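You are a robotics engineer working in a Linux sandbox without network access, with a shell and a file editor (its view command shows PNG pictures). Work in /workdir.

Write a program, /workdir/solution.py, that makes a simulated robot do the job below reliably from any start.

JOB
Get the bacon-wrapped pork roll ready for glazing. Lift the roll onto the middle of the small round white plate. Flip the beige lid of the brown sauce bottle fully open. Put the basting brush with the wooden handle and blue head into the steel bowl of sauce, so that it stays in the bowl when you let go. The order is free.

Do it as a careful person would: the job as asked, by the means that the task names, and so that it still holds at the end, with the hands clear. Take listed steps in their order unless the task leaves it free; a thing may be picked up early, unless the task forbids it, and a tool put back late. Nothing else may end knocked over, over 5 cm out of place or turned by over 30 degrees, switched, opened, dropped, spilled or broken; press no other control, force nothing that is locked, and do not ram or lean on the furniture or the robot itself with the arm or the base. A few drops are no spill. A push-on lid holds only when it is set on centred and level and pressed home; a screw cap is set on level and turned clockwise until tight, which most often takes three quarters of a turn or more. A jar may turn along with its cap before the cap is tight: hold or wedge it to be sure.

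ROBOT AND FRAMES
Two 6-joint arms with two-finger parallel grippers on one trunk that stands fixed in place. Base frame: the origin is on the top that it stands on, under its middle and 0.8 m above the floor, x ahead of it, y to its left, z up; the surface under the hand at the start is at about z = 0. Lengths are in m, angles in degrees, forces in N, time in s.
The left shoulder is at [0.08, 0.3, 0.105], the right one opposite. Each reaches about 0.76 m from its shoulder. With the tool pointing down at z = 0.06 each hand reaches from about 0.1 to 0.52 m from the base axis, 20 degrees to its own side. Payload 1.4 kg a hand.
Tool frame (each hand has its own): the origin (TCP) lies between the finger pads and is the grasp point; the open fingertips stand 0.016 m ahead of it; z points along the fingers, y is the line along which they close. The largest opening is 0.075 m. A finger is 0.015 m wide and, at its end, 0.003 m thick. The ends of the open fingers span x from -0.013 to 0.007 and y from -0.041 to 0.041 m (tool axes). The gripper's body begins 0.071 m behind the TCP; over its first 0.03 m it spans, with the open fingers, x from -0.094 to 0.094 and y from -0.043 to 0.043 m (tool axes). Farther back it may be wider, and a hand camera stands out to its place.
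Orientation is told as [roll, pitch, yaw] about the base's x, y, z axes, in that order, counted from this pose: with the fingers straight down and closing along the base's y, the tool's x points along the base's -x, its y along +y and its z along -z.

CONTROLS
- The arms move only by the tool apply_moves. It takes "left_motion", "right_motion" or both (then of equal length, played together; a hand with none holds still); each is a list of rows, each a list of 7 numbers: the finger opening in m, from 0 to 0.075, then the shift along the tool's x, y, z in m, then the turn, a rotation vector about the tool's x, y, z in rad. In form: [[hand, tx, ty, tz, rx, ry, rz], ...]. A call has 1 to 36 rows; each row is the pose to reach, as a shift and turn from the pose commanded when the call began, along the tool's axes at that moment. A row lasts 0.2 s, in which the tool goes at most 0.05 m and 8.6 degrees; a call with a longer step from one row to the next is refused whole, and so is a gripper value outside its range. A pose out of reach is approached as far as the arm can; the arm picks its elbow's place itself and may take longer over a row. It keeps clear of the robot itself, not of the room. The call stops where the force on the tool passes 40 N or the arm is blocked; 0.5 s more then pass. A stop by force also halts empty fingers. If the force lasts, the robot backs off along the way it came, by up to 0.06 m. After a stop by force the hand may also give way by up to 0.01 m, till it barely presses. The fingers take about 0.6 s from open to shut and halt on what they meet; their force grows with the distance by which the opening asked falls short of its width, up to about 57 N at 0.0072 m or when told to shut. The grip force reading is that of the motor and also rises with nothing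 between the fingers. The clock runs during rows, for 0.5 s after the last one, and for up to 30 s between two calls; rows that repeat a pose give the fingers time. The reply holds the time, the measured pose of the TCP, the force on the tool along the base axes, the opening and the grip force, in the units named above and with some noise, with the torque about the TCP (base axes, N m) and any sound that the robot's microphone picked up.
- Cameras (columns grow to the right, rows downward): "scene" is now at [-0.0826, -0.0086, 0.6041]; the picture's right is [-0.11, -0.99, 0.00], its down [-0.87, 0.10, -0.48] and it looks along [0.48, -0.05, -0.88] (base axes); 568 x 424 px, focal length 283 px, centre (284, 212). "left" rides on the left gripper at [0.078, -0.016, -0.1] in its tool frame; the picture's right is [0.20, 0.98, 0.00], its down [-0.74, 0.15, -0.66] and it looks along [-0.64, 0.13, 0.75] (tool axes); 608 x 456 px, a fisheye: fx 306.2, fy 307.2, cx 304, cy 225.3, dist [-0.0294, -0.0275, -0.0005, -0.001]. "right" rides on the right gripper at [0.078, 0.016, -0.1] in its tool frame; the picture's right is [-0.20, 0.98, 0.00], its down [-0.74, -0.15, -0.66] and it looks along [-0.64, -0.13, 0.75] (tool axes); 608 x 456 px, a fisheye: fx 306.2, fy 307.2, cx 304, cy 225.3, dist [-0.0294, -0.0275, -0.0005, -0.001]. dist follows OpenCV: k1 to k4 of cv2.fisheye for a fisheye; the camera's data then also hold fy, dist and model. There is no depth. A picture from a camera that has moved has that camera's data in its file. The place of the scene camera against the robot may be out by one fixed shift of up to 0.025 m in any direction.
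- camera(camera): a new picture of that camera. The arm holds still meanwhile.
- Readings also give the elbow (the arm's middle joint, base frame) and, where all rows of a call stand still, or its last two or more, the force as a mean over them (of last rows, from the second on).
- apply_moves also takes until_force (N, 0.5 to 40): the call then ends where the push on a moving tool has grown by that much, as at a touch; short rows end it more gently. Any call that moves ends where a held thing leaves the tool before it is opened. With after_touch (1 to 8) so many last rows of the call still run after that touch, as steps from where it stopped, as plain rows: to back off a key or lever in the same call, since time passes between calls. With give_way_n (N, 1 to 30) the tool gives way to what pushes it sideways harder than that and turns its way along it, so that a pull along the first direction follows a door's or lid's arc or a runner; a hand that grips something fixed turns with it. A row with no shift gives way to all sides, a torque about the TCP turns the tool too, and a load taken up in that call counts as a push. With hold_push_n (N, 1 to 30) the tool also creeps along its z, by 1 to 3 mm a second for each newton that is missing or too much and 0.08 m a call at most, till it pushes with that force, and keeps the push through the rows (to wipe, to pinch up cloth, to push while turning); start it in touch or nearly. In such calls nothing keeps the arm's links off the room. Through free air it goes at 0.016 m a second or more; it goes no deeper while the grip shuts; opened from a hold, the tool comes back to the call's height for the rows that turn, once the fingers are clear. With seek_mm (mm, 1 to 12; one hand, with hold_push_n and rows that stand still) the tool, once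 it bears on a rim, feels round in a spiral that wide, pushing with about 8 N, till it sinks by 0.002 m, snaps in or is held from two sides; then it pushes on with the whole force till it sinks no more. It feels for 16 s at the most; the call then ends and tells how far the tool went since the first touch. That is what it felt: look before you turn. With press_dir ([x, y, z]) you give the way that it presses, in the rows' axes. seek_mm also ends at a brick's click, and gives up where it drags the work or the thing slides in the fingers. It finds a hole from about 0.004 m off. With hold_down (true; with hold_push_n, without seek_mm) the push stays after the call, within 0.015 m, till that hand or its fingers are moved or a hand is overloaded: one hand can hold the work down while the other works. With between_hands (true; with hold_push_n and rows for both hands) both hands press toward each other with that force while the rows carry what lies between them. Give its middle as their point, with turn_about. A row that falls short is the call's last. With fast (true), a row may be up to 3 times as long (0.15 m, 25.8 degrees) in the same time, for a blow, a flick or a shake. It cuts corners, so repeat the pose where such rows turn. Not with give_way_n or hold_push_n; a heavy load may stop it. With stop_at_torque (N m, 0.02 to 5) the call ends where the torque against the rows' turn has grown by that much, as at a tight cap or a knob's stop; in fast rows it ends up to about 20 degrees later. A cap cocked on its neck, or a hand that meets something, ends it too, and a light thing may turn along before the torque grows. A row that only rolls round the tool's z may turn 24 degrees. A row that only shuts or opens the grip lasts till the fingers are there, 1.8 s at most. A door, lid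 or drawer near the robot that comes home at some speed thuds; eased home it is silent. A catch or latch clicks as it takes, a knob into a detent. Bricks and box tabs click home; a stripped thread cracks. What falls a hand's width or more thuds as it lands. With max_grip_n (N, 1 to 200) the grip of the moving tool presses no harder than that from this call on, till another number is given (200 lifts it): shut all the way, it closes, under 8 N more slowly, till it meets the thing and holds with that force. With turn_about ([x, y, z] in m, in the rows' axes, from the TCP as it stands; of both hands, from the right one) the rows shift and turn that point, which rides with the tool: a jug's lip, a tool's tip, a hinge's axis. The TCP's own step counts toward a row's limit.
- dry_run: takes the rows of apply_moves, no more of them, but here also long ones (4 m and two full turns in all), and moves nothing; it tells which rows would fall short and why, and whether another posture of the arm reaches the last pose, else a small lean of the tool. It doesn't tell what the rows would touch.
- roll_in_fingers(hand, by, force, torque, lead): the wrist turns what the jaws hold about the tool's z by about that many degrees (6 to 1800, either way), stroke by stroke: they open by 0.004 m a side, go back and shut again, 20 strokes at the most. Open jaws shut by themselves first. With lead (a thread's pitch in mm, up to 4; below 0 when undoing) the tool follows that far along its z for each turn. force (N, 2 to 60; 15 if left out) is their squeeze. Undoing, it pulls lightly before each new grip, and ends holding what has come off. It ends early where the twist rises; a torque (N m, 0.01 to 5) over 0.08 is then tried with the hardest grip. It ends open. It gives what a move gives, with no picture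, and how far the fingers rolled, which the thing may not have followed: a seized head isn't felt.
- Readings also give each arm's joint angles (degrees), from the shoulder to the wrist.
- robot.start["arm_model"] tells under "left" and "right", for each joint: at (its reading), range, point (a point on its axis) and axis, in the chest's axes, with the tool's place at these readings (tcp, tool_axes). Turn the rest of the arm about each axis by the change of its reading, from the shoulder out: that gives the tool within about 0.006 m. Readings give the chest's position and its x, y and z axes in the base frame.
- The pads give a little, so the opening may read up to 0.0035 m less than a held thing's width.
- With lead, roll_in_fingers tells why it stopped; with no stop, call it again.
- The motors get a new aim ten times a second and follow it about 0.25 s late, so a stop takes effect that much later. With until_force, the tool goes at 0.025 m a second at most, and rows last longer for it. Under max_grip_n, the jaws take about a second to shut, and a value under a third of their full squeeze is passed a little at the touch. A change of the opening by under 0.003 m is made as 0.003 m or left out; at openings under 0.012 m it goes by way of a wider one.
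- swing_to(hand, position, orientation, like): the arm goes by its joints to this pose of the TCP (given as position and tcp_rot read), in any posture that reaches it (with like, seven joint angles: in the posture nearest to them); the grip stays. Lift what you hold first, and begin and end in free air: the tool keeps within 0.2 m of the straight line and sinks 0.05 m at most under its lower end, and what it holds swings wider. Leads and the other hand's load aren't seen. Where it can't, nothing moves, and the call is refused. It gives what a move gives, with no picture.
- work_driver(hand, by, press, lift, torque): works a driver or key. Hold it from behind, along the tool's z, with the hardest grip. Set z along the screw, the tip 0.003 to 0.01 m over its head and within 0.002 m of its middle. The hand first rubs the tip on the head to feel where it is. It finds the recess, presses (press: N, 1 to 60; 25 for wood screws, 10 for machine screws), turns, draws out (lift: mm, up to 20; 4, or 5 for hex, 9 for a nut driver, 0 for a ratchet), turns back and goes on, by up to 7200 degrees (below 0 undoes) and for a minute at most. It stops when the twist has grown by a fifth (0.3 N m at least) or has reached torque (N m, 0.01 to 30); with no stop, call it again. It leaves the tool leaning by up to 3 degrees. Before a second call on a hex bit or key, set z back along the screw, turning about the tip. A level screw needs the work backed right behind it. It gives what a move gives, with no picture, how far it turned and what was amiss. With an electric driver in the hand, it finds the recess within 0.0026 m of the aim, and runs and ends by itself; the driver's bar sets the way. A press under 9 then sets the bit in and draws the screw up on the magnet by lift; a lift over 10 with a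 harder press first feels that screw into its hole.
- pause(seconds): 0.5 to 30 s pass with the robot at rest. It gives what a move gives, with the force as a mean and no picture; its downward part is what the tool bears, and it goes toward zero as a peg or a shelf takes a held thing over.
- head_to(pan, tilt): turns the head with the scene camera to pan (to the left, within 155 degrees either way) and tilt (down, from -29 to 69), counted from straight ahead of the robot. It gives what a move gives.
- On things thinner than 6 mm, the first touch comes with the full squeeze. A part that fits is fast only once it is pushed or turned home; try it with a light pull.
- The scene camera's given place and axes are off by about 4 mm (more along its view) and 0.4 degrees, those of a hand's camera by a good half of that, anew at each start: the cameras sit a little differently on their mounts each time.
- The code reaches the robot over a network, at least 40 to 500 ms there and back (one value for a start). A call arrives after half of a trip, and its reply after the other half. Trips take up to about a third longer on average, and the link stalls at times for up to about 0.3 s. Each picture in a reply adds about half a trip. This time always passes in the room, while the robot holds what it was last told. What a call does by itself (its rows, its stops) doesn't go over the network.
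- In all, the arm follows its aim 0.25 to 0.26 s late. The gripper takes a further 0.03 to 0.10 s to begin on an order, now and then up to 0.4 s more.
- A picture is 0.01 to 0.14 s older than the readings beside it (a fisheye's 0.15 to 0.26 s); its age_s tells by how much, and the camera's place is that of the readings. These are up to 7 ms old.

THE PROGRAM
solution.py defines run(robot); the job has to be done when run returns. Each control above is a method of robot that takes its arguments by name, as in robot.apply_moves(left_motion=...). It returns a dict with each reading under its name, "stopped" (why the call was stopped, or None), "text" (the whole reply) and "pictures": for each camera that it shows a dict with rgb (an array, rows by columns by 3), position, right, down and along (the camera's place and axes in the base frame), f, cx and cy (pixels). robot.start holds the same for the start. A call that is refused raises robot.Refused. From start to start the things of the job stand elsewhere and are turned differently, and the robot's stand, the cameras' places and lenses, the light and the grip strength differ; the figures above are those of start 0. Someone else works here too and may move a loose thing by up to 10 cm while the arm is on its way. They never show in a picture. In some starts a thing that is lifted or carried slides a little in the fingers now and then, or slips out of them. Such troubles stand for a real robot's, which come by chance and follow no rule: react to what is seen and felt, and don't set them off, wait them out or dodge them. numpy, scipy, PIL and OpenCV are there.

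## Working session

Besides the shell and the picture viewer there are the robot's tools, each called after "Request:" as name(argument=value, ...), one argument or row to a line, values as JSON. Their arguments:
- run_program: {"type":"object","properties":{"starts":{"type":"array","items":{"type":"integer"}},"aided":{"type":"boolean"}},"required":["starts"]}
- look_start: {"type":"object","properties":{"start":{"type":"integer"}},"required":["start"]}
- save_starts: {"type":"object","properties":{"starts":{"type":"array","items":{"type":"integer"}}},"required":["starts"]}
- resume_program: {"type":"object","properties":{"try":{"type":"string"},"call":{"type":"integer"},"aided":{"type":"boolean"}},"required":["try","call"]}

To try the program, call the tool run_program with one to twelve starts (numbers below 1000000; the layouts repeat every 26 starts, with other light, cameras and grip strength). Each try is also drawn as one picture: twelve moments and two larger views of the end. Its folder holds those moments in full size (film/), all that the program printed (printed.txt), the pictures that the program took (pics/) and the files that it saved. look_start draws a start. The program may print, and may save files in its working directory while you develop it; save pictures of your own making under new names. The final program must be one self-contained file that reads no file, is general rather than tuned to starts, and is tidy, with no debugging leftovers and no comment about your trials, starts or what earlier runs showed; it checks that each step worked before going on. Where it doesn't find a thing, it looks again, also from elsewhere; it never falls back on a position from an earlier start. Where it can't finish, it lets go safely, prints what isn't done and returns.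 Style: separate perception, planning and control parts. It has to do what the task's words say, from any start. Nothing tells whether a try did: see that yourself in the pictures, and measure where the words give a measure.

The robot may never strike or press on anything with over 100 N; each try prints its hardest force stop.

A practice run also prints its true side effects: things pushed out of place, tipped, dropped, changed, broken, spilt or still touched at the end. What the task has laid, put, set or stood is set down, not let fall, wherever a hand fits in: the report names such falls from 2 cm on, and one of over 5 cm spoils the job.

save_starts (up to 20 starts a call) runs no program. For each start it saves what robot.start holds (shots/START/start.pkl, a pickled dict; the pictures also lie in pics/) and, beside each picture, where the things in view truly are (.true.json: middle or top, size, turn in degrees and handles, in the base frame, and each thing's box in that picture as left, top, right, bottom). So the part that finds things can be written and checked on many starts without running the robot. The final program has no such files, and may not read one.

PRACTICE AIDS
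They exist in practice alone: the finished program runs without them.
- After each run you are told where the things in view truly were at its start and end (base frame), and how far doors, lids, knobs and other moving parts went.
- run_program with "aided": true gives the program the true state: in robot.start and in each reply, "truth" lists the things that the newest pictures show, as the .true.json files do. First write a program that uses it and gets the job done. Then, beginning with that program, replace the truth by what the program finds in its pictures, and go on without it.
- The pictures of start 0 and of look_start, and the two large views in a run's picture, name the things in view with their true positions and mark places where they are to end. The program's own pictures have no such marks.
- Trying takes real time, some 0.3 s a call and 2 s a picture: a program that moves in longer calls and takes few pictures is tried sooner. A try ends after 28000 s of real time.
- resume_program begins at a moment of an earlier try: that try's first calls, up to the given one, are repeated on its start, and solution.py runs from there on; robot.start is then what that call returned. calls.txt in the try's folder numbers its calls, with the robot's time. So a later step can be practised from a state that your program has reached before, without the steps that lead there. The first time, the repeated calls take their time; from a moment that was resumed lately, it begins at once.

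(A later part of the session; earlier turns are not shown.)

```bash
cd /workdir && cat src/4_control.py src/5_planning.py
```

```text
# ---------------------------------------------------------------------------
# Control: moves in true poses, gripping, pictures
# ---------------------------------------------------------------------------

MAX_ROWS = 36
# Paces: the longest shift and turn in one row.
BRISK = (0.036, 7.5)
GENTLE = (0.015, 4.0)
SLOW = (0.005, 2.0)
JOINT_STIFFNESS = np.array([200.0, 250.0, 250.0, 22.0, 15.0, 20.0])

Load = namedtuple("Load", "thing pose")  # a held thing and its pose in the tool frame


class Rig:
    """The robot with its newest readings."""

    def __init__(self, robot):
        self.robot = robot
        self.reply = robot.start
        self.models = {hand: HandModel(robot.start, hand) for hand in HANDS}
        self.arms = [Arm(self, hand) for hand in HANDS]

    def other(self, arm):
        return self.arms[1 - self.arms.index(arm)]

    def call(self, control, **arguments):
        try:
            reply = getattr(self.robot, control)(**arguments)
        except self.robot.Refused as refusal:
            raise Trouble(f"{control} was refused: {refusal}") from refusal
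        self.reply = {**self.reply, **reply}
        return reply

    def picture(self, camera):
        return self.call("camera", camera=camera)["pictures"][camera]


class Arm:
    """One arm. Its poses are true ones: the calibrated offsets are taken out here."""

    def __init__(self, rig, hand):
        self.rig = rig
        self.hand = hand
        self.side = 1 if hand == "left" else -1
        self.model = rig.models[hand]
        self.chain = self.model.chain
        self.aim = self.angles
        self.grip = min(FULL_OPENING, self.opening)
        self.load = None

    @property
    def angles(self):
        return self.model.motor_angles(self.rig.reply)

    @property
    def pose(self):
        return self.model.tool_pose(self.angles)

    @property
    def target(self):
        """The pose last commanded."""
        return self.model.tool_pose(self.aim)

    @property
    def opening(self):
        return self.rig.reply[self.hand + "_gripper_width"]

    @property
    def holding(self):
        return self.grip == 0 and self.opening > 0.006

    def azimuth(self, point):
        return heading(np.asarray(point) - self.chain.points[0])

    def solve(self, pose, near=None, slack=1.5):
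        """Motor angles for a true pose; None where the joints do not allow it."""
        seed = self.chain.reference if near is None else near
        q = self.chain.inverse(pose, seed + self.model.offsets)
        if q is None or self.chain.slack(q - self.model.offsets) < slack:
            return None
        return q - self.model.offsets

    def solve_all(self, poses, near=None, slack=1.5):
        path = []
        for pose in poses:
            near = self.solve(pose, near, slack)
            if near is None:
                return None
            path.append(near)
        return path

    def joint_path(self, start, end, pace=BRISK):
        """Motor angles from `start` to `end`, so close together that `pace` is kept."""
        count = 1
        while True:
            path = [start + (end - start) * k / count for k in range(count + 1)]
            poses = [self.chain.forward(q) for q in path]
            excess = max(max(np.linalg.norm(a[0] - b[0]) / pace[0], angle_between(a[1], b[1]) / pace[1])
                         for a, b in zip(poses, poses[1:]))
            if excess <= 1:
                return path[1:]
            count = int(np.ceil(count * excess))

    def play(self, path, grip=None, rest=1, **options):
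        """Runs motor angles as rows. Returns why the robot stopped early, or None."""
        if grip is not None:
            self.grip = float(np.clip(grip, 0, FULL_OPENING))
        path = list(path) + [path[-1]] * rest
        for begin in range(0, len(path), MAX_ROWS):
            part = path[begin:begin + MAX_ROWS]
            origin, axes = self.chain.forward(self.aim)
            rows = [[self.grip, *(axes.T @ (p - origin)).tolist(),
                     *cv2.Rodrigues(axes.T @ rot)[0].ravel().tolist()]
                    for p, rot in map(self.chain.forward, part)]
            reply = self.rig.call("apply_moves", **{self.hand + "_motion": rows}, **options)
            self.aim = part[-1]
            if reply["stopped"]:
                self.aim = self.angles
                return reply["stopped"]
        return None

    def run(self, path, **options):
        """As `play`, where a stop is not expected."""
        reason = self.play(path, **options)
        if reason:
            raise Trouble(f"the {self.hand} arm was stopped: {reason}")

    def path_through(self, poses, pace):
        stations = [self.target, *poses]
        steps = [step for a, b in zip(stations, stations[1:]) for step in straight(a, b, *pace)]
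        path = self.solve_all(steps, self.aim, slack=0.0)
        if path is None:
            raise Trouble(f"the {self.hand} arm cannot reach along its path")
        return path

    def line(self, *poses, pace=GENTLE, **options):
        self.run(self.path_through(poses, pace), **options)

    def feel(self, pose, force):
        """Moves slowly until the push has grown by `force`; returns how far it stayed short."""
        reason = self.play(self.path_through([pose], SLOW), until_force=force)
        return float(np.linalg.norm(pose[0] - self.pose[0])) if reason else 0.0

    def settle(self, pose):
        """Trims the command until the soft joints have brought the tool to that place."""
        for _ in range(2):
            error = pose[0] - self.pose[0]
            if 0.0012 < np.linalg.norm(error) < 0.012:
                self.line(moved(self.target, error))

    def press(self, q, force, point):
        """Aims so far beyond `q` that the soft joints, held there, exert `force` at `point`."""
        _, _, points, axes = self.chain.links(q + self.model.offsets)
        torques = np.cross(axes, point - points) @ force
        self.run(self.joint_path(self.aim, q + np.degrees(torques / JOINT_STIFFNESS), SLOW))

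    def resync(self):
        """In free air the arm rests at its aim; a wide gap means that the aim was lost track of."""
        (p, rot), (q, other) = self.pose, self.target
        if not self.holding and (np.linalg.norm(p - q) > 0.006 or angle_between(rot, other) > 2):
            self.aim = self.angles

    def shut(self, force):
        self.play([self.aim], grip=0.0, rest=5, max_grip_n=force)

    def open(self, opening):
        self.load = None
        self.play([self.aim], grip=opening, rest=3, max_grip_n=200)


# ---------------------------------------------------------------------------
# Planning: clearances, routes, viewpoints, grasps and the work on the lid
# ---------------------------------------------------------------------------

LEAST_GAP, AMPLE_GAP = 0.005, 0.035
LEAST_SLACK, AMPLE_SLACK = 3.0, 12.0
LOW_THINGS = 0.02  # boards and trays up to this height do not show as clutter
CRUISE_HEIGHT, CARRY_HEIGHT = 0.1, 0.042
TRUNK = np.array([-0.02, 0.0, 0.8]), 0.06


def finger_points(opening):
    return np.array([[x, side * (opening / 2 + y), z, 0.0] for z, back, front, thick in FINGER_SECTIONS
                     for x in np.linspace(back, front, 2 + int((front - back) / 0.018))
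                     for y in (0, thick) for side in (-1, 1)])


def hand_spheres(camera):
    """Palm, motor and camera in the tool frame."""
    palm = [[x, y, -0.074, 0.012] for x in np.linspace(-0.085, -0.003, 6)
            for y in np.linspace(-0.036, 0.036, 5)]
    behind = np.asarray(camera) + [0.008, 0, -0.01]
    return np.vstack([palm, beads([-0.042, 0, -0.1], [-0.042, 0, -0.2], 0.031, 5),
                      beads([0, behind[1], -0.122], behind, 0.007, 5), [[*behind, 0.019]]])


def home_pose(arm):
    return np.array([0.27, 0.32 * arm.side, 0.26]), pointing(0, 55)


class Body:
    """One arm's shape: `ends` (fingers and load), `hand` and `links`, as spheres."""

    def __init__(self, arm, opening, load=None):
        self.arm = arm
        self.tool_ends = finger_points(opening)
        if load is not None:
            self.tool_ends = np.vstack([self.tool_ends, placed(load.thing.SHAPE, load.pose)])
        self.tool_hand = hand_spheres(arm.model.told_mount[0])

    def parts(self, q):
        p, rot, points, axes = self.arm.chain.links(q + self.arm.model.offsets)
        wrist = unit(points[4] - points[5] - axes[5] * (axes[5] @ (points[4] - points[5])))
        links = np.vstack([beads(at_height(points[0], 0.03), points[1], 0.05, 3),
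                           beads(points[1], points[2], 0.042, 7), beads(points[2], points[3], 0.045, 7),
                           beads(points[4], points[4] + 0.03 * wrist, 0.042, 2)])
        return placed(self.tool_ends, (p, rot)), placed(self.tool_hand, (p, rot)), links

    def spheres(self, q):
        return np.vstack(self.parts(q))


class Space:
    """The room that one arm has with that opening and load; `alone` takes the other arm as parked."""

    def __init__(self, world, arm, opening, load=None, alone=False):
        self.world = world
        self.arm = arm
        self.body = Body(arm, opening, load)
        self.things = [thing for thing in world.known() if load is None or thing is not load.thing]
        other = arm.rig.other(arm)
        posture = other.solve(home_pose(other)) if alone else other.aim
        self.other = Body(other, other.opening).spheres(posture)

    def measure(self, q, touch=()):
        """The arm's least distance from all but what its ends may `touch`, and its hand's lowest height."""
        ends, hand, links = self.body.parts(q)
        rest = np.vstack([hand, links])
        whole = np.vstack([ends, rest])
        tool = whole[:len(ends) + len(hand)]
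        clutter = self.world.clutter
        # Clutter reaches farther than its points: staying off the points alone is just acceptable.
        gaps = [max(column_gap(tool, clutter * [1, 1, 1.5], 0.03),
                    min(column_gap(tool, clutter, 0.005), LEAST_GAP + 0.001)),
                (hand[:, 2] - hand[:, 3]).min() - LOW_THINGS, column_gap(tool, *TRUNK),
                sphere_gap(tool, links[:7]), sphere_gap(whole, self.other)]
        gaps += [thing.gap(rest if thing in touch else whole) for thing in self.things]
        return min(gaps), (tool[:, 2] - tool[:, 3]).min()

    def rate(self, poses, touch=()):
        """From 0 to 2 for room and reach at these poses; minus infinity where one is impossible."""
        path = self.arm.solve_all(poses, slack=LEAST_SLACK)
        if path is None:
            return -np.inf
        gap = min(self.measure(q, touch)[0] for q in path)
        if gap < LEAST_GAP:
            return -np.inf
        return min(gap / AMPLE_GAP, 1) + min(min(map(self.arm.chain.slack, path)) / AMPLE_SLACK, 1)

    def _vias(self, start, goal):
        middle = straight(start, goal, np.linalg.norm(goal[0] - start[0]) / 1.9 + 1e-6, 360)[0]
        poses = [home_pose(self.arm)]
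        for pose in (start, goal, middle):
            poses += [moved(pose, 0.05 * UP), moved(pose, 0.12 * UP), backed(pose, 0.06)]
            poses += [(at_height(pose[0], 0.27), pointing(self.arm.azimuth(pose[0]), 45))]
        poses += [moved(middle, 0.07 * level(direction)) for direction in range(0, 360, 90)]
        return [q for q in map(self.arm.solve, poses) if q is not None]

    def _leg(self, start, end, pace):
        tool_pose = self.arm.model.tool_pose
        return (self.arm.solve_all(straight(tool_pose(start), tool_pose(end), *pace), start, slack=0.0)
                or self.arm.joint_path(start, end, pace))

    def route(self, goal, height, pace):
        """Motor angles to a pose: the shortest way that keeps its distance and its height."""
        arm = self.arm
        end = arm.solve(goal)
        if end is None:
            raise Trouble(f"the {arm.hand} arm cannot reach where it is to go")
        nodes = [arm.aim, end] + self._vias(arm.target, goal)
        places = np.array([arm.model.tool_pose(q)[0] for q in nodes])
        lengths = cdist(places, places) + 0.001 * cdist(nodes, nodes, "chebyshev") + 0.02
        chains = [(0, *vias, 1) for count in range(3) for vias in permutations(range(2, len(nodes)), count)]
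        chains.sort(key=lambda chain: lengths[chain[:-1], chain[1:]].sum())
        at_ends = np.array([self.measure(q) for q in nodes[:2]])

        def clear(q, ramp):
            """Next to its ends a route may be as tight and as low as they are."""
            away = np.linalg.norm(places[:2] - arm.model.tool_pose(q)[0], axis=1)
            needed = np.minimum((at_ends + ramp * away[:, None]).min(0), (0.015 + 0.05 * ramp, height))
            return np.all(self.measure(q) >= needed - 0.004)

        for ramp in (0.25, 0.08):
            verdicts = {}
            for chain in chains:
                legs = list(zip(chain, chain[1:]))
                for a, b in legs:
                    if (a, b) not in verdicts and all(verdicts.get(leg, True) for leg in legs):
                        verdicts[a, b] = clear(nodes[b], ramp) and all(
                            clear(q, ramp) for q in self._leg(nodes[a], nodes[b], (0.025, 8.0)))
                if all(verdicts.get(leg) for leg in legs):
                    return [q for a, b in legs for q in self._leg(nodes[a], nodes[b], pace) + [nodes[b]]][:-1]
        raise Trouble(f"no free way was found for the {arm.hand} arm")

    def viewpoint(self, thing, unlike):
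        """A pose from which the hand's camera sees the thing, looking unlike the given directions."""
        options = []
        for swing, dip, back in product(range(-60, 61, 20), (45, 60, 75), (0.1, 0.14)):
            pose = backed((thing.place, pointing(self.arm.azimuth(thing.place) + swing, dip)), back)
            score = self.rate([pose]) - 0.002 * abs(swing) - 0.008 * abs(dip - 65) - back
            sight = beads(compose(pose, self.arm.model.told_mount)[0], thing.place, 0.02, 8)[:-2]
            if all(other.gap(sight) > 0 for other in self.things if other is self.world.bottle is not thing):
                novelty = min((np.linalg.norm(pose[1][:, 2] - other) for other in unlike), default=1)
                options.append((score + 1.5 * min(novelty, 0.5), pose))
        return best_of(options, f"the {self.arm.hand} hand has no view of the {thing.name}")


def best_of(options, otherwise):
    """The choice with the highest score among pairs of score and choice."""
    score, choice = max(options, key=lambda option: option[0], default=(-np.inf, None))
    if score == -np.inf:
        raise Trouble(otherwise)
    return choice


Grasp = namedtuple("Grasp", "arm style pose opening")  # the tool's pose in the thing's frame


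class Errand:
    """How one thing is taken up and set down at its goal."""

    HOVER = 0.07      # length of the straight approach
    LIFT = 0.03
    GRIP_FORCE = 0.0
    WIDTHS = ()       # finger openings that show a proper hold
    TOUCH_DOWN = 0.0  # the last stretch of the approach, on which the fingers may meet the support

    def __init__(self, world, thing, goal):
        self.world, self.thing, self.goal = world, thing, goal
        self.failed = []

    def grasps(self):
        """Yields a style, the tool's pose in the thing's frame, the opening and a penalty."""
        raise NotImplementedError

    def stations(self, direction):
        """The thing's poses, headed that way: over the goal, nearly there, and pressed home."""
        raise NotImplementedError

    def is_done(self):
        raise NotImplementedError

    def pick_poses(self, grasp):
        """Tool poses: hovering, gripping, lifted."""
        pose = compose(self.thing.pose(), grasp.pose)
        return backed(pose, self.HOVER), pose, moved(pose, self.LIFT * UP)

    def drop_poses(self, arm, load, direction):
        """Tool poses: with the goal in view, the three stations, and drawn back."""
        over, near, home = (compose(pose, invert(load.pose)) for pose in self.stations(direction))
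        camera = compose(over, arm.model.told_mount)[0]
        ray = over[1] @ [-0.3, 0.0, 0.95]
        spot = camera + ray * (self.goal.place[2] - camera[2]) / min(ray[2], -0.3)
        return moved(over, at_height(self.goal.place - spot, 0)), over, near, home, backed(near, 0.05)

    def _drops(self, arm, load, width, step):
        space = Space(self.world, arm, width + 0.02, load, alone=True)
        empty = Space(self.world, arm, width + 0.02, alone=True)
        for direction in range(0, 360, step):
            poses = self.drop_poses(arm, load, direction)
            score = space.rate(poses[:4], touch=(self.goal,))
            if score > -np.inf:
                yield min(score, empty.rate(poses[3:], touch=(self.thing, self.world.plate))), direction

    def plan_drop(self, arm):
        """The heading in which to set the held thing down."""
        now = heading(compose(arm.target, arm.load.pose)[1][:, 0])
        return best_of([(score - 0.002 * abs(wrap(direction - now)), direction)
                        for score, direction in self._drops(arm, arm.load, arm.opening, 10)],
                       f"the {self.thing.name} cannot be brought to the {self.goal.name}")

    def plan_grasp(self, arms):
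        picks = []
        for arm in arms:
            spaces = {}
            for style, pose, opening, penalty in self.grasps():
                if opening not in spaces:
                    spaces[opening] = Space(self.world, arm, opening, alone=True)
                grasp = Grasp(arm, style, pose, opening)
                penalty += 0.3 * self.failed.count((arm, style))
                picks.append((spaces[opening].rate(self.pick_poses(grasp), (self.thing,)) - penalty, grasp))
        options = []
        for score, grasp in sorted(picks, key=lambda pick: -pick[0]):
            if score + 2 <= max((option[0] for option in options), default=-np.inf) or len(options) > 9:
                break
            drops = list(self._drops(grasp.arm, Load(self.thing, invert(grasp.pose)), np.mean(self.WIDTHS), 20))
            if drops:
                options.append((score + max(drops)[0], grasp))
        return best_of(options, f"no hand can take the {self.thing.name} to the {self.goal.name}")


class RollErrand(Errand):
    GRIP_FORCE = 6.0
    WIDTHS = (0.038, 0.064)
    OFF_CENTRE = 0.014

    def __init__(self, world):
        super().__init__(world, world.roll, world.plate)

    def grasps(self):
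        for end, dip, lean in product((0, 180), (50, 58, 65, 75, 90, 105, 120), (0, -15, 15)):
            rot = turn([1, 0, 0], lean) @ pointing(end, dip)
            lowest = placed(finger_points(FULL_OPENING), (np.zeros(3), rot))[:, 2].min()
            rise = max(0.001, 0.006 - Roll.RESTING_HEIGHT - lowest)
            yield (end, dip, lean), (rise * UP, rot), FULL_OPENING, 0.03 * abs(lean) + 0.004 * abs(dip - 70)

    def resting_place(self):
        return self.goal.place + (Plate.FLOOR - Plate.HEIGHT + Roll.RESTING_HEIGHT) * UP

    def stations(self, direction):
        return [(self.resting_place() + rise * UP, turn(UP, direction)) for rise in (0.045, 0.016, -0.008)]

    def is_done(self):
        return flat_distance(self.thing.place, self.goal.place) < self.OFF_CENTRE


class BrushErrand(Errand):
    HOVER = 0.075
    LIFT = 0.045
    GRIP_FORCE = 25.0
    WIDTHS = (0.007, 0.024)
    TOUCH_DOWN = 0.014

    def __init__(self, world):
        super().__init__(world, world.brush, world.bowl)

    def grasps(self):
        for end, dip, along, opening in product((180, 0), (55, 70, 80, 90, 105), (0.033, 0.06), (0.045, 0.03)):
            rot = pointing(end, dip)
            penalty = 0.006 * abs(dip - 80) + 15 * (along - 0.033) + 20 * (0.045 - opening)
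            yield (end, dip, along), (np.array([-along, 0, 0]) - 0.005 * rot[:, 2], rot), opening, penalty

    def stations(self, direction):
        """The head goes to the foot of the far wall: only from there does the brush not tip out."""
        poses = []
        for out, height, slope in ((0.022, 0.072, -8), (0.032, 0.013, -29), (0.041, 0.008, -29.5)):
            axes = Brush.axes([0, 0, 0, direction, slope])
            tip = self.goal.place + out * level(direction) + (height - Bowl.HEIGHT) * UP
            poses.append((tip - Brush.HALF_LENGTH * axes[:, 0], axes))
        return poses

    def is_done(self):
        tip, rim = self.thing.tip, self.goal.place
        return flat_distance(tip, rim) < Bowl.RADIUS and tip[2] < rim[2] - 0.025 and self.thing.state[4] < -18


class LidPlan:
    """One hand holds the bottle; the other lifts the tab with its shut fingers and turns the lid over."""

    FINGERTIP = np.array([0.001, 0.0, TIP_AHEAD])
    FULLY_OPEN = 150.0

    def __init__(self, bottle, holder, hold, opener, slant, dip):
        self.bottle, self.holder, self.opener = bottle, holder, opener
        self.hold = hold    # rotation of the holding hand
        self.slant = slant  # of the opening fingers, against the way from the tab to the hinge
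        self.dip = dip

    def hold_poses(self):
        """In front of the bottle, and round its body."""
        grip = backed((self.bottle.place - 0.061 * UP, self.hold), -0.003)
        return backed(grip, 0.057), grip

    def _with_tip_at(self, point):
        rot = pointing(self.bottle.tab + 180 + self.slant, self.dip, -90 * np.sign(self.slant))
        return point - rot @ self.FINGERTIP, rot

    def under_tab(self):
        sine = np.sin(np.radians(self.slant))
        return self._with_tip_at(self.bottle.place + (0.0215 + 0.0042 * abs(sine)) * level(self.bottle.tab)
                                 + 0.006 * sine * level(self.bottle.tab - 90)
                                 - (0.0045 + 0.012 * np.sin(np.radians(self.dip))) * UP)

    def before_tab(self):
        return moved(self.under_tab(), -0.035 * level(self.bottle.tab + 180 + self.slant))

    def watching(self):
        return moved(backed(self.under_tab(), 0.065), 0.04 * UP)

    def on_arc(self, angle, radius=0.037):
        hinge, axes = self.bottle.lid_pose(angle)
        return self._with_tip_at(hinge + radius * axes[:, 0] - 0.003 * np.sign(self.slant) * axes[:, 1])

    def sweep(self, start, end):
        """From outside under the raised lid, and round the hinge."""
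        entry = float(np.clip(start - 16, 6, 110))
        return ([self.on_arc(entry, 0.057), self.on_arc(entry, 0.045)]
                + [self.on_arc(angle) for angle in np.linspace(entry + 18, end, 2 + int((end - entry) / 15))])

    def unsweep(self):
        """Back from the open lid and out."""
        return [self.on_arc(110, 0.042), self.on_arc(90, 0.055), backed(self.on_arc(90, 0.055), 0.05)]

    def opener_poses(self):
        return [self.watching(), self.before_tab(), self.under_tab(), self.on_arc(30), self.on_arc(90),
                self.on_arc(self.FULLY_OPEN + 10), self.unsweep()[-1]]

    @classmethod
    def choose(cls, world, rig):
        bottle = world.bottle
        swept = np.vstack([bottle.lid_spheres(angle) for angle in (50, 100, cls.FULLY_OPEN)])
        options = []
        for holder in rig.arms:
            opener = rig.other(holder)
            holding, opening = Space(world, holder, FULL_OPENING, alone=True), Space(world, opener, 0, alone=True)
            holds, flips = [], []
            for swing, dip in product(range(-80, 81, 10), (5, 13)):
                plan = cls(bottle, holder, pointing(holder.azimuth(bottle.place) + swing, dip), opener, 0, 0)
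                score = holding.rate(plan.hold_poses(), (bottle,)) - 0.02 * dip
                if score > -np.inf:
                    shape = np.vstack([holding.body.spheres(q) for q in holder.solve_all(plan.hold_poses())])
                    holds.append((score, plan.hold, shape))
            for slant, sign, dip in product((45, 58, 70, 80, 90, 100), (-1, 1), (2, 14, 25)):
                plan = cls(bottle, holder, None, opener, sign * slant, dip)
                score = opening.rate(plan.opener_poses(), (bottle,)) - 0.02 * (abs(slant - 73) + dip)
                fingers = placed(finger_points(0), plan.on_arc(cls.FULLY_OPEN + 5))
                if score > -np.inf and column_gap(fingers, bottle.place, Bottle.CAP_RADIUS) > 0.001:
                    shape = np.vstack([opening.body.spheres(q) for q in opener.solve_all(plan.opener_poses())])
                    flips.append((score, plan, np.vstack([shape, swept])))
            for (hold_score, hold, shape), (score, plan, other) in product(holds, flips):
                gap = sphere_gap(shape, other)
                if gap > LEAST_GAP:
                    options.append((hold_score + score + min(gap / 0.025, 1),
                                    cls(bottle, holder, hold, opener, plan.slant, plan.dip)))
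        return best_of(options, "the hands cannot get at the bottle's lid")
```

```bash
cd /workdir && cat src/6_jobs.py dev/log.py dev/base.py dev/t10.py dev/t9.py; ls runs 2>/dev/null | tail -5; ls
```

```text
# ---------------------------------------------------------------------------
# The jobs
# ---------------------------------------------------------------------------

ATTEMPTS = 7
# Left-hand poses above all that stands on the table: position, azimuth, dip, spin.
SURVEY = [((0.36, 0.30, 0.25), 0, 66, 0), ((0.40, 0.25, 0.23), -25, 68, 35),
          ((0.30, 0.22, 0.30), -15, 55, -35), ((0.27, 0.16, 0.31), -45, 50, 10),
          ((0.36, 0.12, 0.30), -45, 58, -25), ((0.25, 0.27, 0.26), -10, 58, 40),
          ((0.25, 0.33, 0.23), -20, 70, -10)]
BUMP_FORCE = 12.0
TOUCH_FORCE = 4.0
TAB_FORCES = (3, 5, 6.5, 8, 9.5, 11, 13, 15, 18)


class Cook:
    """Looks, plans, acts and checks, step by step."""

    def __init__(self, robot):
        self.rig = Rig(robot)
        self.eyes = Eyes(self.rig)
        self.world = World()
        self.calibration = Calibration(self.rig.models)

    # -- Getting about ------------------------------------------------------

    def space(self, arm, opening=0.0):
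        return Space(self.world, arm, max(arm.opening, opening), arm.load)

    def go(self, arm, pose, opening=None):
        if arm.load is None:
            arm.run(self.space(arm, opening or 0.0).route(pose, CRUISE_HEIGHT, BRISK), grip=opening)
        else:
            arm.run(self.space(arm).route(pose, CARRY_HEIGHT, GENTLE))
        arm.resync()
        if np.linalg.norm(arm.pose[0] - pose[0]) > 0.025:
            raise Trouble(f"the {arm.hand} arm did not get where it was sent")

    def back_out(self, arm, distance=0.06):
        """Draws the hand back along its fingers, as far as it reaches."""
        for share in (1.0, 0.7, 0.4):
            path = arm.solve_all(straight(arm.target, backed(arm.target, share * distance), *GENTLE), arm.aim, 0.0)
            if path is not None:
                arm.play(path)
                break
        arm.resync()

    def withdraw(self, arm):
        """Sets down whatever the hand holds, lets go and parks the arm."""
        if arm.load is not None:
            thing = arm.load.thing
            if arm.holding:
                lowest = self.space(arm).measure(arm.aim)[1]
                arm.feel(moved(arm.target, -(lowest + 0.003) * UP), 2 * TOUCH_FORCE)
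            thing.adopt(thing.state_at(compose(arm.pose, arm.load.pose)))
        if arm.load is not None or arm.holding:
            arm.open(arm.opening + 0.026)
        gap, lowest = self.space(arm).measure(arm.aim)
        if gap < 0.015 or lowest < 0.05:
            self.back_out(arm)
        if np.linalg.norm(arm.pose[0] - home_pose(arm)[0]) > 0.02:
            self.go(arm, home_pose(arm))

    def withdraw_both(self):
        """A hand that holds something goes last."""
        for arm in sorted(self.rig.arms, key=lambda arm: arm.holding):
            try:
                self.withdraw(arm)
            except Trouble as trouble:
                print(f"Parking: {trouble}.")

    # -- Looking ------------------------------------------------------------

    def survey(self, offset=0.0):
        """Calibrates both hands from high poses, and returns the views taken there."""
        shots = []
        for arm in self.rig.arms:
            poses = [(np.array([x + offset, y * arm.side, z]), pointing(azimuth * arm.side, dip, spin * arm.side))
                     for (x, y, z), azimuth, dip, spin in SURVEY]
            for q in [q for q in map(arm.solve, poses) if q is not None]:
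                arm.run(arm.joint_path(arm.aim, q), grip=FULL_OPENING)
                arm.resync()
                shots.append((arm, arm.angles, self.eyes.hand(arm)))
                self.calibration.add(*shots[-1][1:])
            arm.run(arm.joint_path(arm.aim, arm.solve(home_pose(arm))))
            self.eyes.balance([view for owner, _, view in shots if owner is arm])
        if self.calibration.solve() > 1.5:
            raise Trouble("the hands' pictures do not agree with their poses")
        for arm, q, view in shots:
            view.position, view.rot = arm.model.camera_pose(q)
        return [view for _, _, view in shots]

    def prepare(self):
        arms = self.rig.arms
        postures = [(arm, q) for arm in arms for q in (arm.aim, arm.solve(home_pose(arm)))]
        views = self.survey(-0.015 if self.calibration.shots else 0.0)
        for thing in self.world.things:
            state, support = thing.detect(views)
            if support >= thing.enough:
                thing.adopt(state)
        self.eyes.align_scene(self.eyes.scene(), self.world.known())
        self.refresh()
        self.world.set_clutter(self.calibration.landmarks(),
                               np.vstack([Body(arm, FULL_OPENING).spheres(q) for arm, q in postures]))

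    def refresh(self):
        """Brings the places up to date with the scene camera; returns the things it does not show."""
        view = self.eyes.scene()
        held = [arm.load.thing for arm in self.rig.arms if arm.load is not None]
        unseen = []
        for thing in self.world.things:
            if thing in held:
                continue
            state, support = (None, 0.0) if thing.state is None else thing.fit([view], thing.state)
            if support < 0.75:
                state, support = thing.detect([view])
            if support < thing.enough:
                unseen.append(thing)
            elif thing.state is None or (np.linalg.norm(view.pixels(state[:3]) - view.pixels(thing.place))
                                         > 0.015 * view.scale(thing.place)):
                thing.adopt(state)
        return unseen

    def search(self, things):
        """With both arms parked: makes sure of these things, by the scene camera or else the hands."""
        missing = [thing for thing in self.refresh() if thing in things]
        if missing:
            views = self.survey(np.random.uniform(-0.02, 0.01))
            for thing in missing:
                state, support = thing.detect(views)
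                if support >= thing.enough:
                    thing.adopt(state)
                elif thing.state is None:
                    raise Trouble(f"the {thing.name} was not found")

    def inspect(self, arm, things, unlike=()):
        """Goes where the hand's camera shows these things, and returns that view."""
        unlike = list(unlike)
        for _ in range(3):
            pose = self.space(arm).viewpoint(things[0], unlike)
            self.go(arm, pose)
            view = self.eyes.hand(arm)
            if all(thing.observe(view) for thing in things):
                return view
            unlike.append(pose[1][:, 2])
        raise Trouble(f"the {arm.hand} hand does not see the {things[0].name}")

    def confirm(self, arm, thing, within):
        """A look from where the hand is: the thing has to be where it was taken to be."""
        before, view = thing.place.copy(), self.eyes.hand(arm)
        if not thing.observe(view):
            raise Trouble(f"the {thing.name} is no longer where it was")
        if flat_distance(before, thing.place) > within:
            raise Trouble(f"the {thing.name} has moved")
        return view

    def check_load(self, errand, arm):
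        """Makes sure that the thing is still held, and sees how it sits in the fingers."""
        if not errand.WIDTHS[0] < arm.opening < errand.WIDTHS[1]:
            raise Trouble(f"the {errand.thing.name} is not between the fingers")
        thing, view = errand.thing, self.eyes.hand(arm)
        thing.adopt(thing.state_at(compose(arm.pose, arm.load.pose)))
        state, support = thing.fit([view], thing.state)
        if support < thing.enough:
            state, support = thing.detect([view], thing.place[:2], NEARBY / 2)
        if support >= thing.enough:
            thing.adopt(state)
            arm.load = Load(thing, compose(invert(arm.pose), thing.pose()))
        return view

    # -- The roll and the brush ----------------------------------------------

    def pick_up(self, errand):
        thing = errand.thing
        grasp = errand.plan_grasp(self.rig.arms)
        arm, before = grasp.arm, thing.place.copy()
        self.inspect(arm, [thing], [errand.pick_poses(grasp)[1][1][:, 2]])
        if flat_distance(before, thing.place) > 0.012:
            grasp = errand.plan_grasp([arm])
        self.go(arm, errand.pick_poses(grasp)[0], grasp.opening)
        self.confirm(arm, thing, 0.015)
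        hover, grip, lifted = errand.pick_poses(grasp)
        errand.failed.append((arm, grasp.style))
        arm.line(backed(grip, errand.HOVER - 0.015))
        if arm.feel(backed(grip, errand.TOUCH_DOWN), BUMP_FORCE) > 0.008:
            raise Trouble(f"the fingers met something on their way to the {thing.name}")
        if errand.TOUCH_DOWN and arm.feel(grip, TOUCH_FORCE):
            arm.line(moved(arm.target, 0.0015 * UP))
        arm.shut(errand.GRIP_FORCE)
        if not errand.WIDTHS[0] < arm.opening < errand.WIDTHS[1]:
            arm.open(grasp.opening)
            raise Trouble(f"the fingers did not close on the {thing.name}")
        errand.failed.pop()
        arm.load = Load(thing, compose(invert(arm.pose), thing.pose()))
        arm.line(lifted)
        self.check_load(errand, arm)
        return arm

    def set_down(self, errand, arm):
        self.refresh()
        for _ in range(4):
            direction = errand.plan_drop(arm)
            self.go(arm, errand.drop_poses(arm, arm.load, direction)[0])
            before = errand.goal.place.copy()
            if not errand.goal.observe(self.check_load(errand, arm)):
                self.inspect(arm, [errand.goal])
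            if flat_distance(before, errand.goal.place) < 0.018:
                break
        else:
            raise Trouble(f"the {errand.goal.name} does not stay in its place")
        _, over, near, _, _ = errand.drop_poses(arm, arm.load, direction)
        arm.line(over, near)
        self.check_load(errand, arm)
        _, _, near, home, _ = errand.drop_poses(arm, arm.load, direction)
        arm.settle(near)
        arm.feel(moved((arm.target[0], home[1]), home[0] - near[0]), TOUCH_FORCE)
        errand.thing.adopt(errand.thing.state_at(compose(arm.pose, arm.load.pose)))
        arm.open(arm.opening + 0.026)
        self.back_out(arm)

    def verify(self, errand, arm):
        """Two looks at the thing and its goal, from different sides."""
        first = self.inspect(arm, [errand.goal, errand.thing])
        if not errand.is_done():
            self.inspect(arm, [errand.goal, errand.thing], [arm.pose[1][:, 2]])
        return errand.is_done()

    def carry(self, errand):
        self.search([errand.thing, errand.goal])
        if errand.is_done():
            nearest = min(self.rig.arms, key=lambda arm: flat_distance(arm.pose[0], errand.goal.place))
            if self.verify(errand, nearest):
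                return
            self.withdraw(nearest)
        arm = self.pick_up(errand)
        self.set_down(errand, arm)
        errand.thing.observe(self.eyes.hand(arm))
        if not self.verify(errand, arm):
            raise Trouble(f"the {errand.thing.name} does not lie as it should in the {errand.goal.name}")

    # -- The lid --------------------------------------------------------------

    def study_bottle(self):
        """Finds the tab of the shut lid, by the scene camera and the hands."""
        bottle, views = self.world.bottle, [self.eyes.scene()]
        unlike = {arm: [] for arm in self.rig.arms}
        for arm in 2 * self.rig.arms:
            views.append(self.inspect(arm, [bottle], unlike[arm]))
            unlike[arm].append(arm.pose[1][:, 2])
            self.withdraw(arm)
            if len(views) > 2 and bottle.find_tab(views):
                return
        raise Trouble("the lid's tab was not made out")

    def hold_bottle(self, plan):
        """The opening hand watches the bottle while the other one goes to it and takes hold."""
        bottle, holder, opener = self.world.bottle, plan.holder, plan.opener
        planned = bottle.place.copy()
        self.inspect(holder, [bottle])
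        if flat_distance(planned, bottle.place) > 0.02:
            raise Trouble("the bottle has moved")
        before, grip = plan.hold_poses()
        self.go(holder, before, FULL_OPENING)
        opener.shut(15)
        self.go(opener, plan.watching())
        self.confirm(opener, bottle, 0.018)
        holder.settle(before)
        if holder.feel(moved(holder.target, grip[0] - before[0]), BUMP_FORCE) > 0.008:
            raise Trouble("the fingers met something on their way to the bottle")
        holder.shut(30)
        if abs(holder.opening - 2 * Bottle.RADIUS) > 0.007:
            raise Trouble("the fingers did not close on the bottle")

    def read_lid(self, plan):
        bottle = self.world.bottle
        if not bottle.find_lid(self.confirm(plan.opener, bottle, 0.02)):
            raise Trouble("the lid cannot be seen")
        return bottle.angle

    def snap_lid(self, plan):
        """Lifts the tab ever harder until it gives, while the bottle is held down."""
        holder, opener = plan.holder, plan.opener
        relaxed = holder.aim
        holder.press(relaxed, -6.0 * UP, holder.pose[0])
        opener.line(plan.before_tab())
        self.confirm(opener, self.world.bottle, 0.01)
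        before, under = plan.before_tab(), plan.under_tab()
        opener.line(before)
        opener.settle(before)
        opener.line(moved(opener.target, under[0] - before[0]), pace=SLOW)
        q = opener.path_through([moved(opener.target, 0.003 * UP)], SLOW)[-1]
        tip = compose(under, (plan.FINGERTIP, np.eye(3)))[0]
        for force in TAB_FORCES:
            opener.press(q, force * UP - (1.5 + 0.1 * force) * level(self.world.bottle.tab), tip)
            if compose(opener.pose, (plan.FINGERTIP, np.eye(3)))[0][2] - tip[2] > 0.018:
                break
        holder.run(holder.joint_path(holder.aim, relaxed, SLOW))
        opener.line(moved(opener.target, 0.012 * level(self.world.bottle.tab)), plan.watching())

    def open_lid(self):
        bottle = self.world.bottle
        self.search([bottle])
        if bottle.angle < 10:
            self.study_bottle()
        plan = LidPlan.choose(self.world, self.rig)
        self.hold_bottle(plan)
        beyond = 8
        for _ in range(5):
            angle = self.read_lid(plan)
            if angle >= plan.FULLY_OPEN - 4:
                break
            if angle < 20:
                self.snap_lid(plan)
            else:
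                plan.opener.line(*plan.sweep(angle, plan.FULLY_OPEN + beyond), pace=SLOW, rest=2)
                plan.opener.line(*plan.unsweep(), plan.watching())
                beyond += 7
        plan.holder.open(FULL_OPENING)
        self.back_out(plan.holder)
        if self.read_lid(plan) < plan.FULLY_OPEN - 6:
            raise Trouble("the lid is not fully open")

    # -- All together ---------------------------------------------------------

    def attempt(self, title, job, *arguments):
        for _ in range(ATTEMPTS):
            try:
                job(*arguments)
                return True
            except Trouble as trouble:
                print(f"{title}: {trouble}.")
            finally:
                self.withdraw_both()
        return False

    def work(self):
        """Returns what is left undone."""
        errands = {"Roll onto the plate": RollErrand(self.world), "Brush into the bowl": BrushErrand(self.world)}
        lid = "Lid open"
        if not self.attempt("Looking round", self.prepare):
            return [*errands, lid]
        done = {title: self.attempt(title, self.carry, errand) for title, errand in errands.items()}
        done[lid] = self.attempt(lid, self.open_lid)
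        self.refresh()
        for title, errand in errands.items():
            if not done[title] or not errand.is_done():
                done[title] = self.attempt(title, self.carry, errand)
        return [title for title in done if not done[title]]


def run(robot):
    undone = Cook(robot).work()
    print("Not done: " + "; ".join(undone) + "." if undone else "All three steps are done.")


# ---- dev only
import pickle, os, sys, time
np.set_printoptions(precision=4,suppress=True,linewidth=190)
_LOG=open('log.txt','w')
def dlog(*a): print(*a,file=_LOG,flush=True)
_n=[0]; _calls=[0]; _RIG=[None]; _cpu=[time.process_time()]
_call=Rig.call
def _c(self,control,**a):
    _RIG[0]=self; _calls[0]+=1; r=_call(self,control,**a); return r
Rig.call=_c
_play=Arm.play
def _p(self,path,grip=None,rest=1,**o):
    cpu=time.process_time()-_cpu[0]
    why=_play(self,path,grip,rest,**o); r=self.rig.reply; _cpu[0]=time.process_time()
    f=sys._getframe(1); names=[]
    while f and len(names)<3:
        if f.f_code.co_name not in('run','line','_w'): names.append(f.f_code.co_name)
        f=f.f_back
    if 'survey' not in names or why: dlog(f"#{_calls[0]} {self.hand[0]} t{r['clock']:.0f} cpu{cpu:.1f} {'<'.join(names[:2])} n{len(path)} aim",self.target[0].round(3),'err',((self.pose[0]-self.target[0])*1000).round(1),'F',r[self.hand+'_contact_force'],'w',self.opening,why or '',*[l for l in r['text'].split('\n') if 'sound' in l or 'hear' in l])
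    return why
Arm.play=_p
def _save(v,rig,arm=None):
    _n[0]+=1; v.n=_n[0]
    pickle.dump(dict(rgb=v.rgb,usable=np.packbits(v.usable),pic={k:x for k,x in rig.reply['pictures'][v.camera].items() if k!='rgb'},pose=(v.position,v.rot),tool=arm and arm.pose,hand=v.camera,q=arm and arm.angles,grey=v.grey,truth=rig.reply.get('truth'),t=rig.reply['clock']),open(f'v{_n[0]:03d}.pkl','wb'))
    return v
_h=Eyes.hand; _s=Eyes.scene
Eyes.hand=lambda self,arm:_save(_h(self,arm),self.rig,arm)
Eyes.scene=lambda self:_save(_s(self),self.rig)
def _tr(name):
    key={'plate':'side plate','bowl':'steel sauce bowl','roll':'bacon-wrapped pork roll','brush':'pastry brush','bottle':'sauce flip lid'}[name]
    for t in _RIG[0].reply.get('truth') or []:
        if t['name']==key: return ('T',t.get('centre',t.get('top')),t.get('yaw',''),t.get('tilt',''),t.get('now',''))
    return ()
_det=Thing.detect
def _d(self,views,*a):
    st,su=_det(self,views,*a); dlog('   detect',self.name,'v%d'%views[-1].n,views[-1].camera,st,round(su,2),*_tr(self.name)); return st,su
Thing.detect=_d
_cl=Cook.check_load
def _w(self,e,arm):
    b=arm.load.pose; v=_cl(self,e,arm); a=arm.load.pose; dlog('   load v%d'%v.n,(a[0]*1000).round(1),'change',((a[0]-b[0])*1000).round(1),round(angle_between(a[1],b[1]),1),e.thing.state,*_tr(e.thing.name)); return v
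Cook.check_load=_w
def _wrap(cls,name,show):
    f=getattr(cls,name)
    def _w(self,*a,**k):
        r=f(self,*a,**k); dlog('  ',name,*show(self,r,*a)); return r
    setattr(cls,name,_w)
_wrap(Errand,'plan_grasp',lambda s,r,*a:(r.arm.hand,r.style,r.opening))
_wrap(Errand,'plan_drop',lambda s,r,*a:(r,))
_wrap(Bottle,'find_tab',lambda s,r,*a:(r,s.tab))
_wrap(Bottle,'find_lid',lambda s,r,*a:(r,s.angle))
_wrap(Thing,'observe',lambda s,r,*a:(s.name,r,s.state))
_wrap(Eyes,'align_scene',lambda s,r,*a:(s.scene_shift,))
_wrap(World,'set_clutter',lambda s,r,*a:(len(s.clutter),))
_wrap(Calibration,'solve',lambda s,r,*a:(round(r,2),len(s.pairs),*[np.r_[m.errors[:6],m.errors[6:9]*1000].round(1) for m in s.models.values()]))
_wrap(Cook,'hold_bottle',lambda s,r,p:(p.holder.hand,round(heading(p.hold[:,2])),round(p.hold[2,2],2),p.slant,p.dip))
_wrap(Cook,'verify',lambda s,r,e,a:(r,round(flat_distance(e.thing.place,e.goal.place),4)))
_ti=Trouble.__init__
def _t(self,*a): Exception.__init__(self,*a); dlog('TROUBLE',*a)
Trouble.__init__=_t
import pickle,glob,sys,os,time,json
for f in sorted(glob.glob('/workdir/src/[1-6]_*.py')): exec(compile(open(f).read(),f,'exec'))
np.set_printoptions(precision=4,suppress=True,linewidth=170)
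load=lambda s:pickle.load(open(f'/workdir/shots/{s}/start.pkl','rb'))
def lv(run,n):
    d=pickle.load(open(f'/workdir/runs/{run}/v{n:03d}.pkl','rb')); v=View({**d['pic'],'rgb':d['rgb']},d['hand'],d['pose']); u=d['usable']
    v.usable=u if u.ndim==2 else np.unpackbits(u)[:v.usable.size].reshape(v.usable.shape).astype(bool); v.d=d; v.grey=d.get('grey',v.grey); return v
def grid(ims,n,out='/workdir/view/a.png'):
    H=max(i.shape[0] for i in ims);W=max(i.shape[1] for i in ims)
    ims=[cv2.copyMakeBorder(np.ascontiguousarray(i if i.ndim==3 else np.dstack([i]*3)),0,H-i.shape[0],0,W-i.shape[1],0) for i in ims]
    while len(ims)%n: ims.append(ims[0]*0)
    cv2.imwrite(out,np.vstack([np.hstack(ims[i:i+n]) for i in range(0,len(ims),n)])[:,:,::-1])
def crop(v,P,half=60,k=3,pts=(),gain=1.0,flip=False):
    u=np.round(v.pixels(P)).astype(int); im=cv2.copyMakeBorder(v.rgb,400,400,400,400,0)[u[1]+400-half:u[1]+400+half,u[0]+400-half:u[0]+400+half]
    im=np.clip(cv2.resize(im,None,fx=k,fy=k,interpolation=cv2.INTER_CUBIC)*float(gain),0,255).astype(np.uint8)
    if len(pts):
        for x in v.pixels(np.array(pts)): cv2.circle(im,tuple(np.round((x-u+half+.5)*k-.5).astype(int).tolist()),1,(0,255,0),-1)
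    return np.ascontiguousarray(im[::-1,::-1]) if flip else im
def full(v,th=None,x=None,k=.66):
    im=v.rgb.copy(); im[~v.usable]//=2
    if th is not None:
        for u in th._points(v,np.array(x,float)): cv2.circle(im,tuple(np.round(np.clip(u,-99,999)).astype(int).tolist()),2,(0,255,0),-1)
    return cv2.resize(im,None,fx=k,fy=k,interpolation=cv2.INTER_AREA)
class Fake:
    def __init__(s,n): s.start=load(n)
def ds(s,run='015'):
    r=f'{run}_start{s}'; n=len(glob.glob(f'/workdir/runs/{r}/v*.pkl'))
    V=[lv(r,k) for k in range(1,n+1)]; S=View(pickle.load(open(f'/workdir/runs/{r}/scene.pk','rb'))[0]); S.d=dict(hand='scene')
    st=pickle.load(open(f'/workdir/runs/{r}/start.pk','rb')); M={h:HandModel(st,h) for h in HANDS}
    for h,e in pickle.load(open(f'/workdir/runs/{r}/cal.pk','rb')).items(): M[h].errors=e
    for v in V: v.position,v.rot=M[v.d['hand']].camera_pose(v.d['q']); v.model=M[v.d['hand']]
    o=np.array([0,[0,-.1,-.05][s%3],0])
    T=dict(roll=o+[.438,.284,.043],plate=o+[.38,-.02,.006],cap=o+[.24,.1,.194],brush=o+[.251,-.171,.022],bowl=o+[.44,-.185,.053])
    for h,vs in (('left',V[:7]),('right',V[7:14]),('scene',[S])):
        g=table_colour(vs)
        for v in V+[S]:
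            if v.d['hand']==h: v.grey=g
    return V,S,T
ALL=(3,4,5,6,7,8,9,10,11,12); FULL=(3,5,6,8,9,12)
def show(th,v,x,half=110,k=2,gain=1.3):
    return crop(v,x[:3],half,k,np.vstack([l for l,_ in th.loops(v,np.array(x,float))]),gain)
def mkworld(s):
    c=Cook(Fake(s)); w=c.world; o=np.array([0,[0,-.1,-.05][s%3],0])
    w.roll.adopt([*(o+[.435,.284,.043]),100]); w.plate.adopt(o+[.38,-.02,.019]); w.bowl.adopt(o+[.44,-.185,.052]); w.brush.adopt([*(o+[.251,-.171,.022]),-92,11]); w.bottle.adopt(o+[.24,.1,.187]); w.bottle.tab=180
    w.clutter=o+np.array([[.52,.44,.1],[.53,.43,.12],[.41,.48,.05],[.6,.12,.05],[.62,.2,.05],[.7,.4,.13]])
    for a in c.rig.arms: a.aim=a.solve(home_pose(a))
    return c
exec(open('/workdir/dev/base.py').read())
r='016_start0'; R=Roll(); B=Bowl()
grid([full(lv(r,18),R,[0.4235,0.2879,0.0676,105.58]),full(lv(r,21),R,[0.3678,-0.0185,0.0506,110.97]),full(lv(r,23),R,[0.3602,-0.0189,0.0372,98.25]),
 full(lv(r,28),B,[0.3158,-0.3504,0.0545]),full(lv(r,29),B,[0.4523,-0.3555,0.0356]),full(lv(r,31),B,[0.4269,-0.1932,0.0524])],3)
exec(open('/workdir/dev/base.py').read())
for s in (0,1,2):
    c=mkworld(s); w=c.world
    for E in (RollErrand,BrushErrand):
        e=E(w); t=time.time(); g=e.plan_grasp(c.rig.arms); arm=g.arm; t1=time.time()-t
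        sp=Space(w,arm,g.opening); P=e.pick_poses(g); vp=sp.viewpoint(e.thing,[P[1][1][:,2]]); t2=time.time()-t
        r=sp.route(vp,CRUISE_HEIGHT,BRISK); arm.aim=r[-1]; r2=sp.route(P[0],CRUISE_HEIGHT,BRISK); t3=time.time()-t
        arm.aim=arm.solve(P[2]); arm.load=Load(e.thing,invert(g.pose)); c.rig.reply[arm.hand+'_gripper_width']=np.mean(e.WIDTHS); d=e.plan_drop(arm); D=e.drop_poses(arm,arm.load,d)
        s2=c.space(arm); r3=s2.route(D[0],CARRY_HEIGHT,GENTLE)
        print(s,e.thing.name,arm.hand,g.style,g.opening,'rate',round(sp.rate(P,(e.thing,)),2),'view',round(heading(vp[1][:,2])),vp[1][2,2].round(2),len(r),len(r2),'drop',d,round(s2.rate(D[:4],(e.goal,)),2),len(r3),'zmax',max(arm.model.tool_pose(q)[0][2] for q in r3).round(3),np.round([t1,t2,t3,time.time()-t],1))
        e.thing.adopt(e.thing.state_at(e.stations(d)[2])); arm.load=None; arm.aim=arm.solve(D[4]); c.rig.reply[arm.hand+'_gripper_width']=.075
        vp=c.space(arm).viewpoint(e.goal,[]); r=c.space(arm).route(vp,CRUISE_HEIGHT,BRISK); arm.aim=r[-1]; r2=c.space(arm).route(home_pose(arm),CRUISE_HEIGHT,BRISK); print('    verify',round(heading(vp[1][:,2])),vp[1][2,2].round(2),len(r),len(r2),e.is_done()); arm.aim=r2[-1]
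    t=time.time(); p=LidPlan.choose(w,c.rig); print('  lid',p.holder.hand,round(heading(p.hold[:,2])),p.hold[2,2].round(2),p.slant,p.dip,p.under_tab()[1][:,0],p.under_tab()[0]+p.under_tab()[1]@p.FINGERTIP-w.bottle.place,p.on_arc(90)[0]+p.under_tab()[1]@p.FINGERTIP-w.bottle.place,round(time.time()-t,1))
    vp=c.space(p.holder).viewpoint(w.bottle,[]); r=c.space(p.holder).route(vp,CRUISE_HEIGHT,BRISK); p.holder.aim=r[-1]; r2=c.space(p.holder).route(p.hold_poses()[0],CRUISE_HEIGHT,BRISK); p.holder.aim=r2[-1]
    c.rig.reply[p.opener.hand+'_gripper_width']=0; r3=c.space(p.opener).route(p.watching(),CRUISE_HEIGHT,BRISK); print('    ',round(heading(vp[1][:,2])),vp[1][2,2].round(2),len(r),len(r2),len(r3),round(time.time()-t,1))
015_start6
015_start7
015_start8
015_start9
016_start0
__pycache__
cal
dev
mk.sh
pics
runs
shots
solution.py
src
start0
view
```

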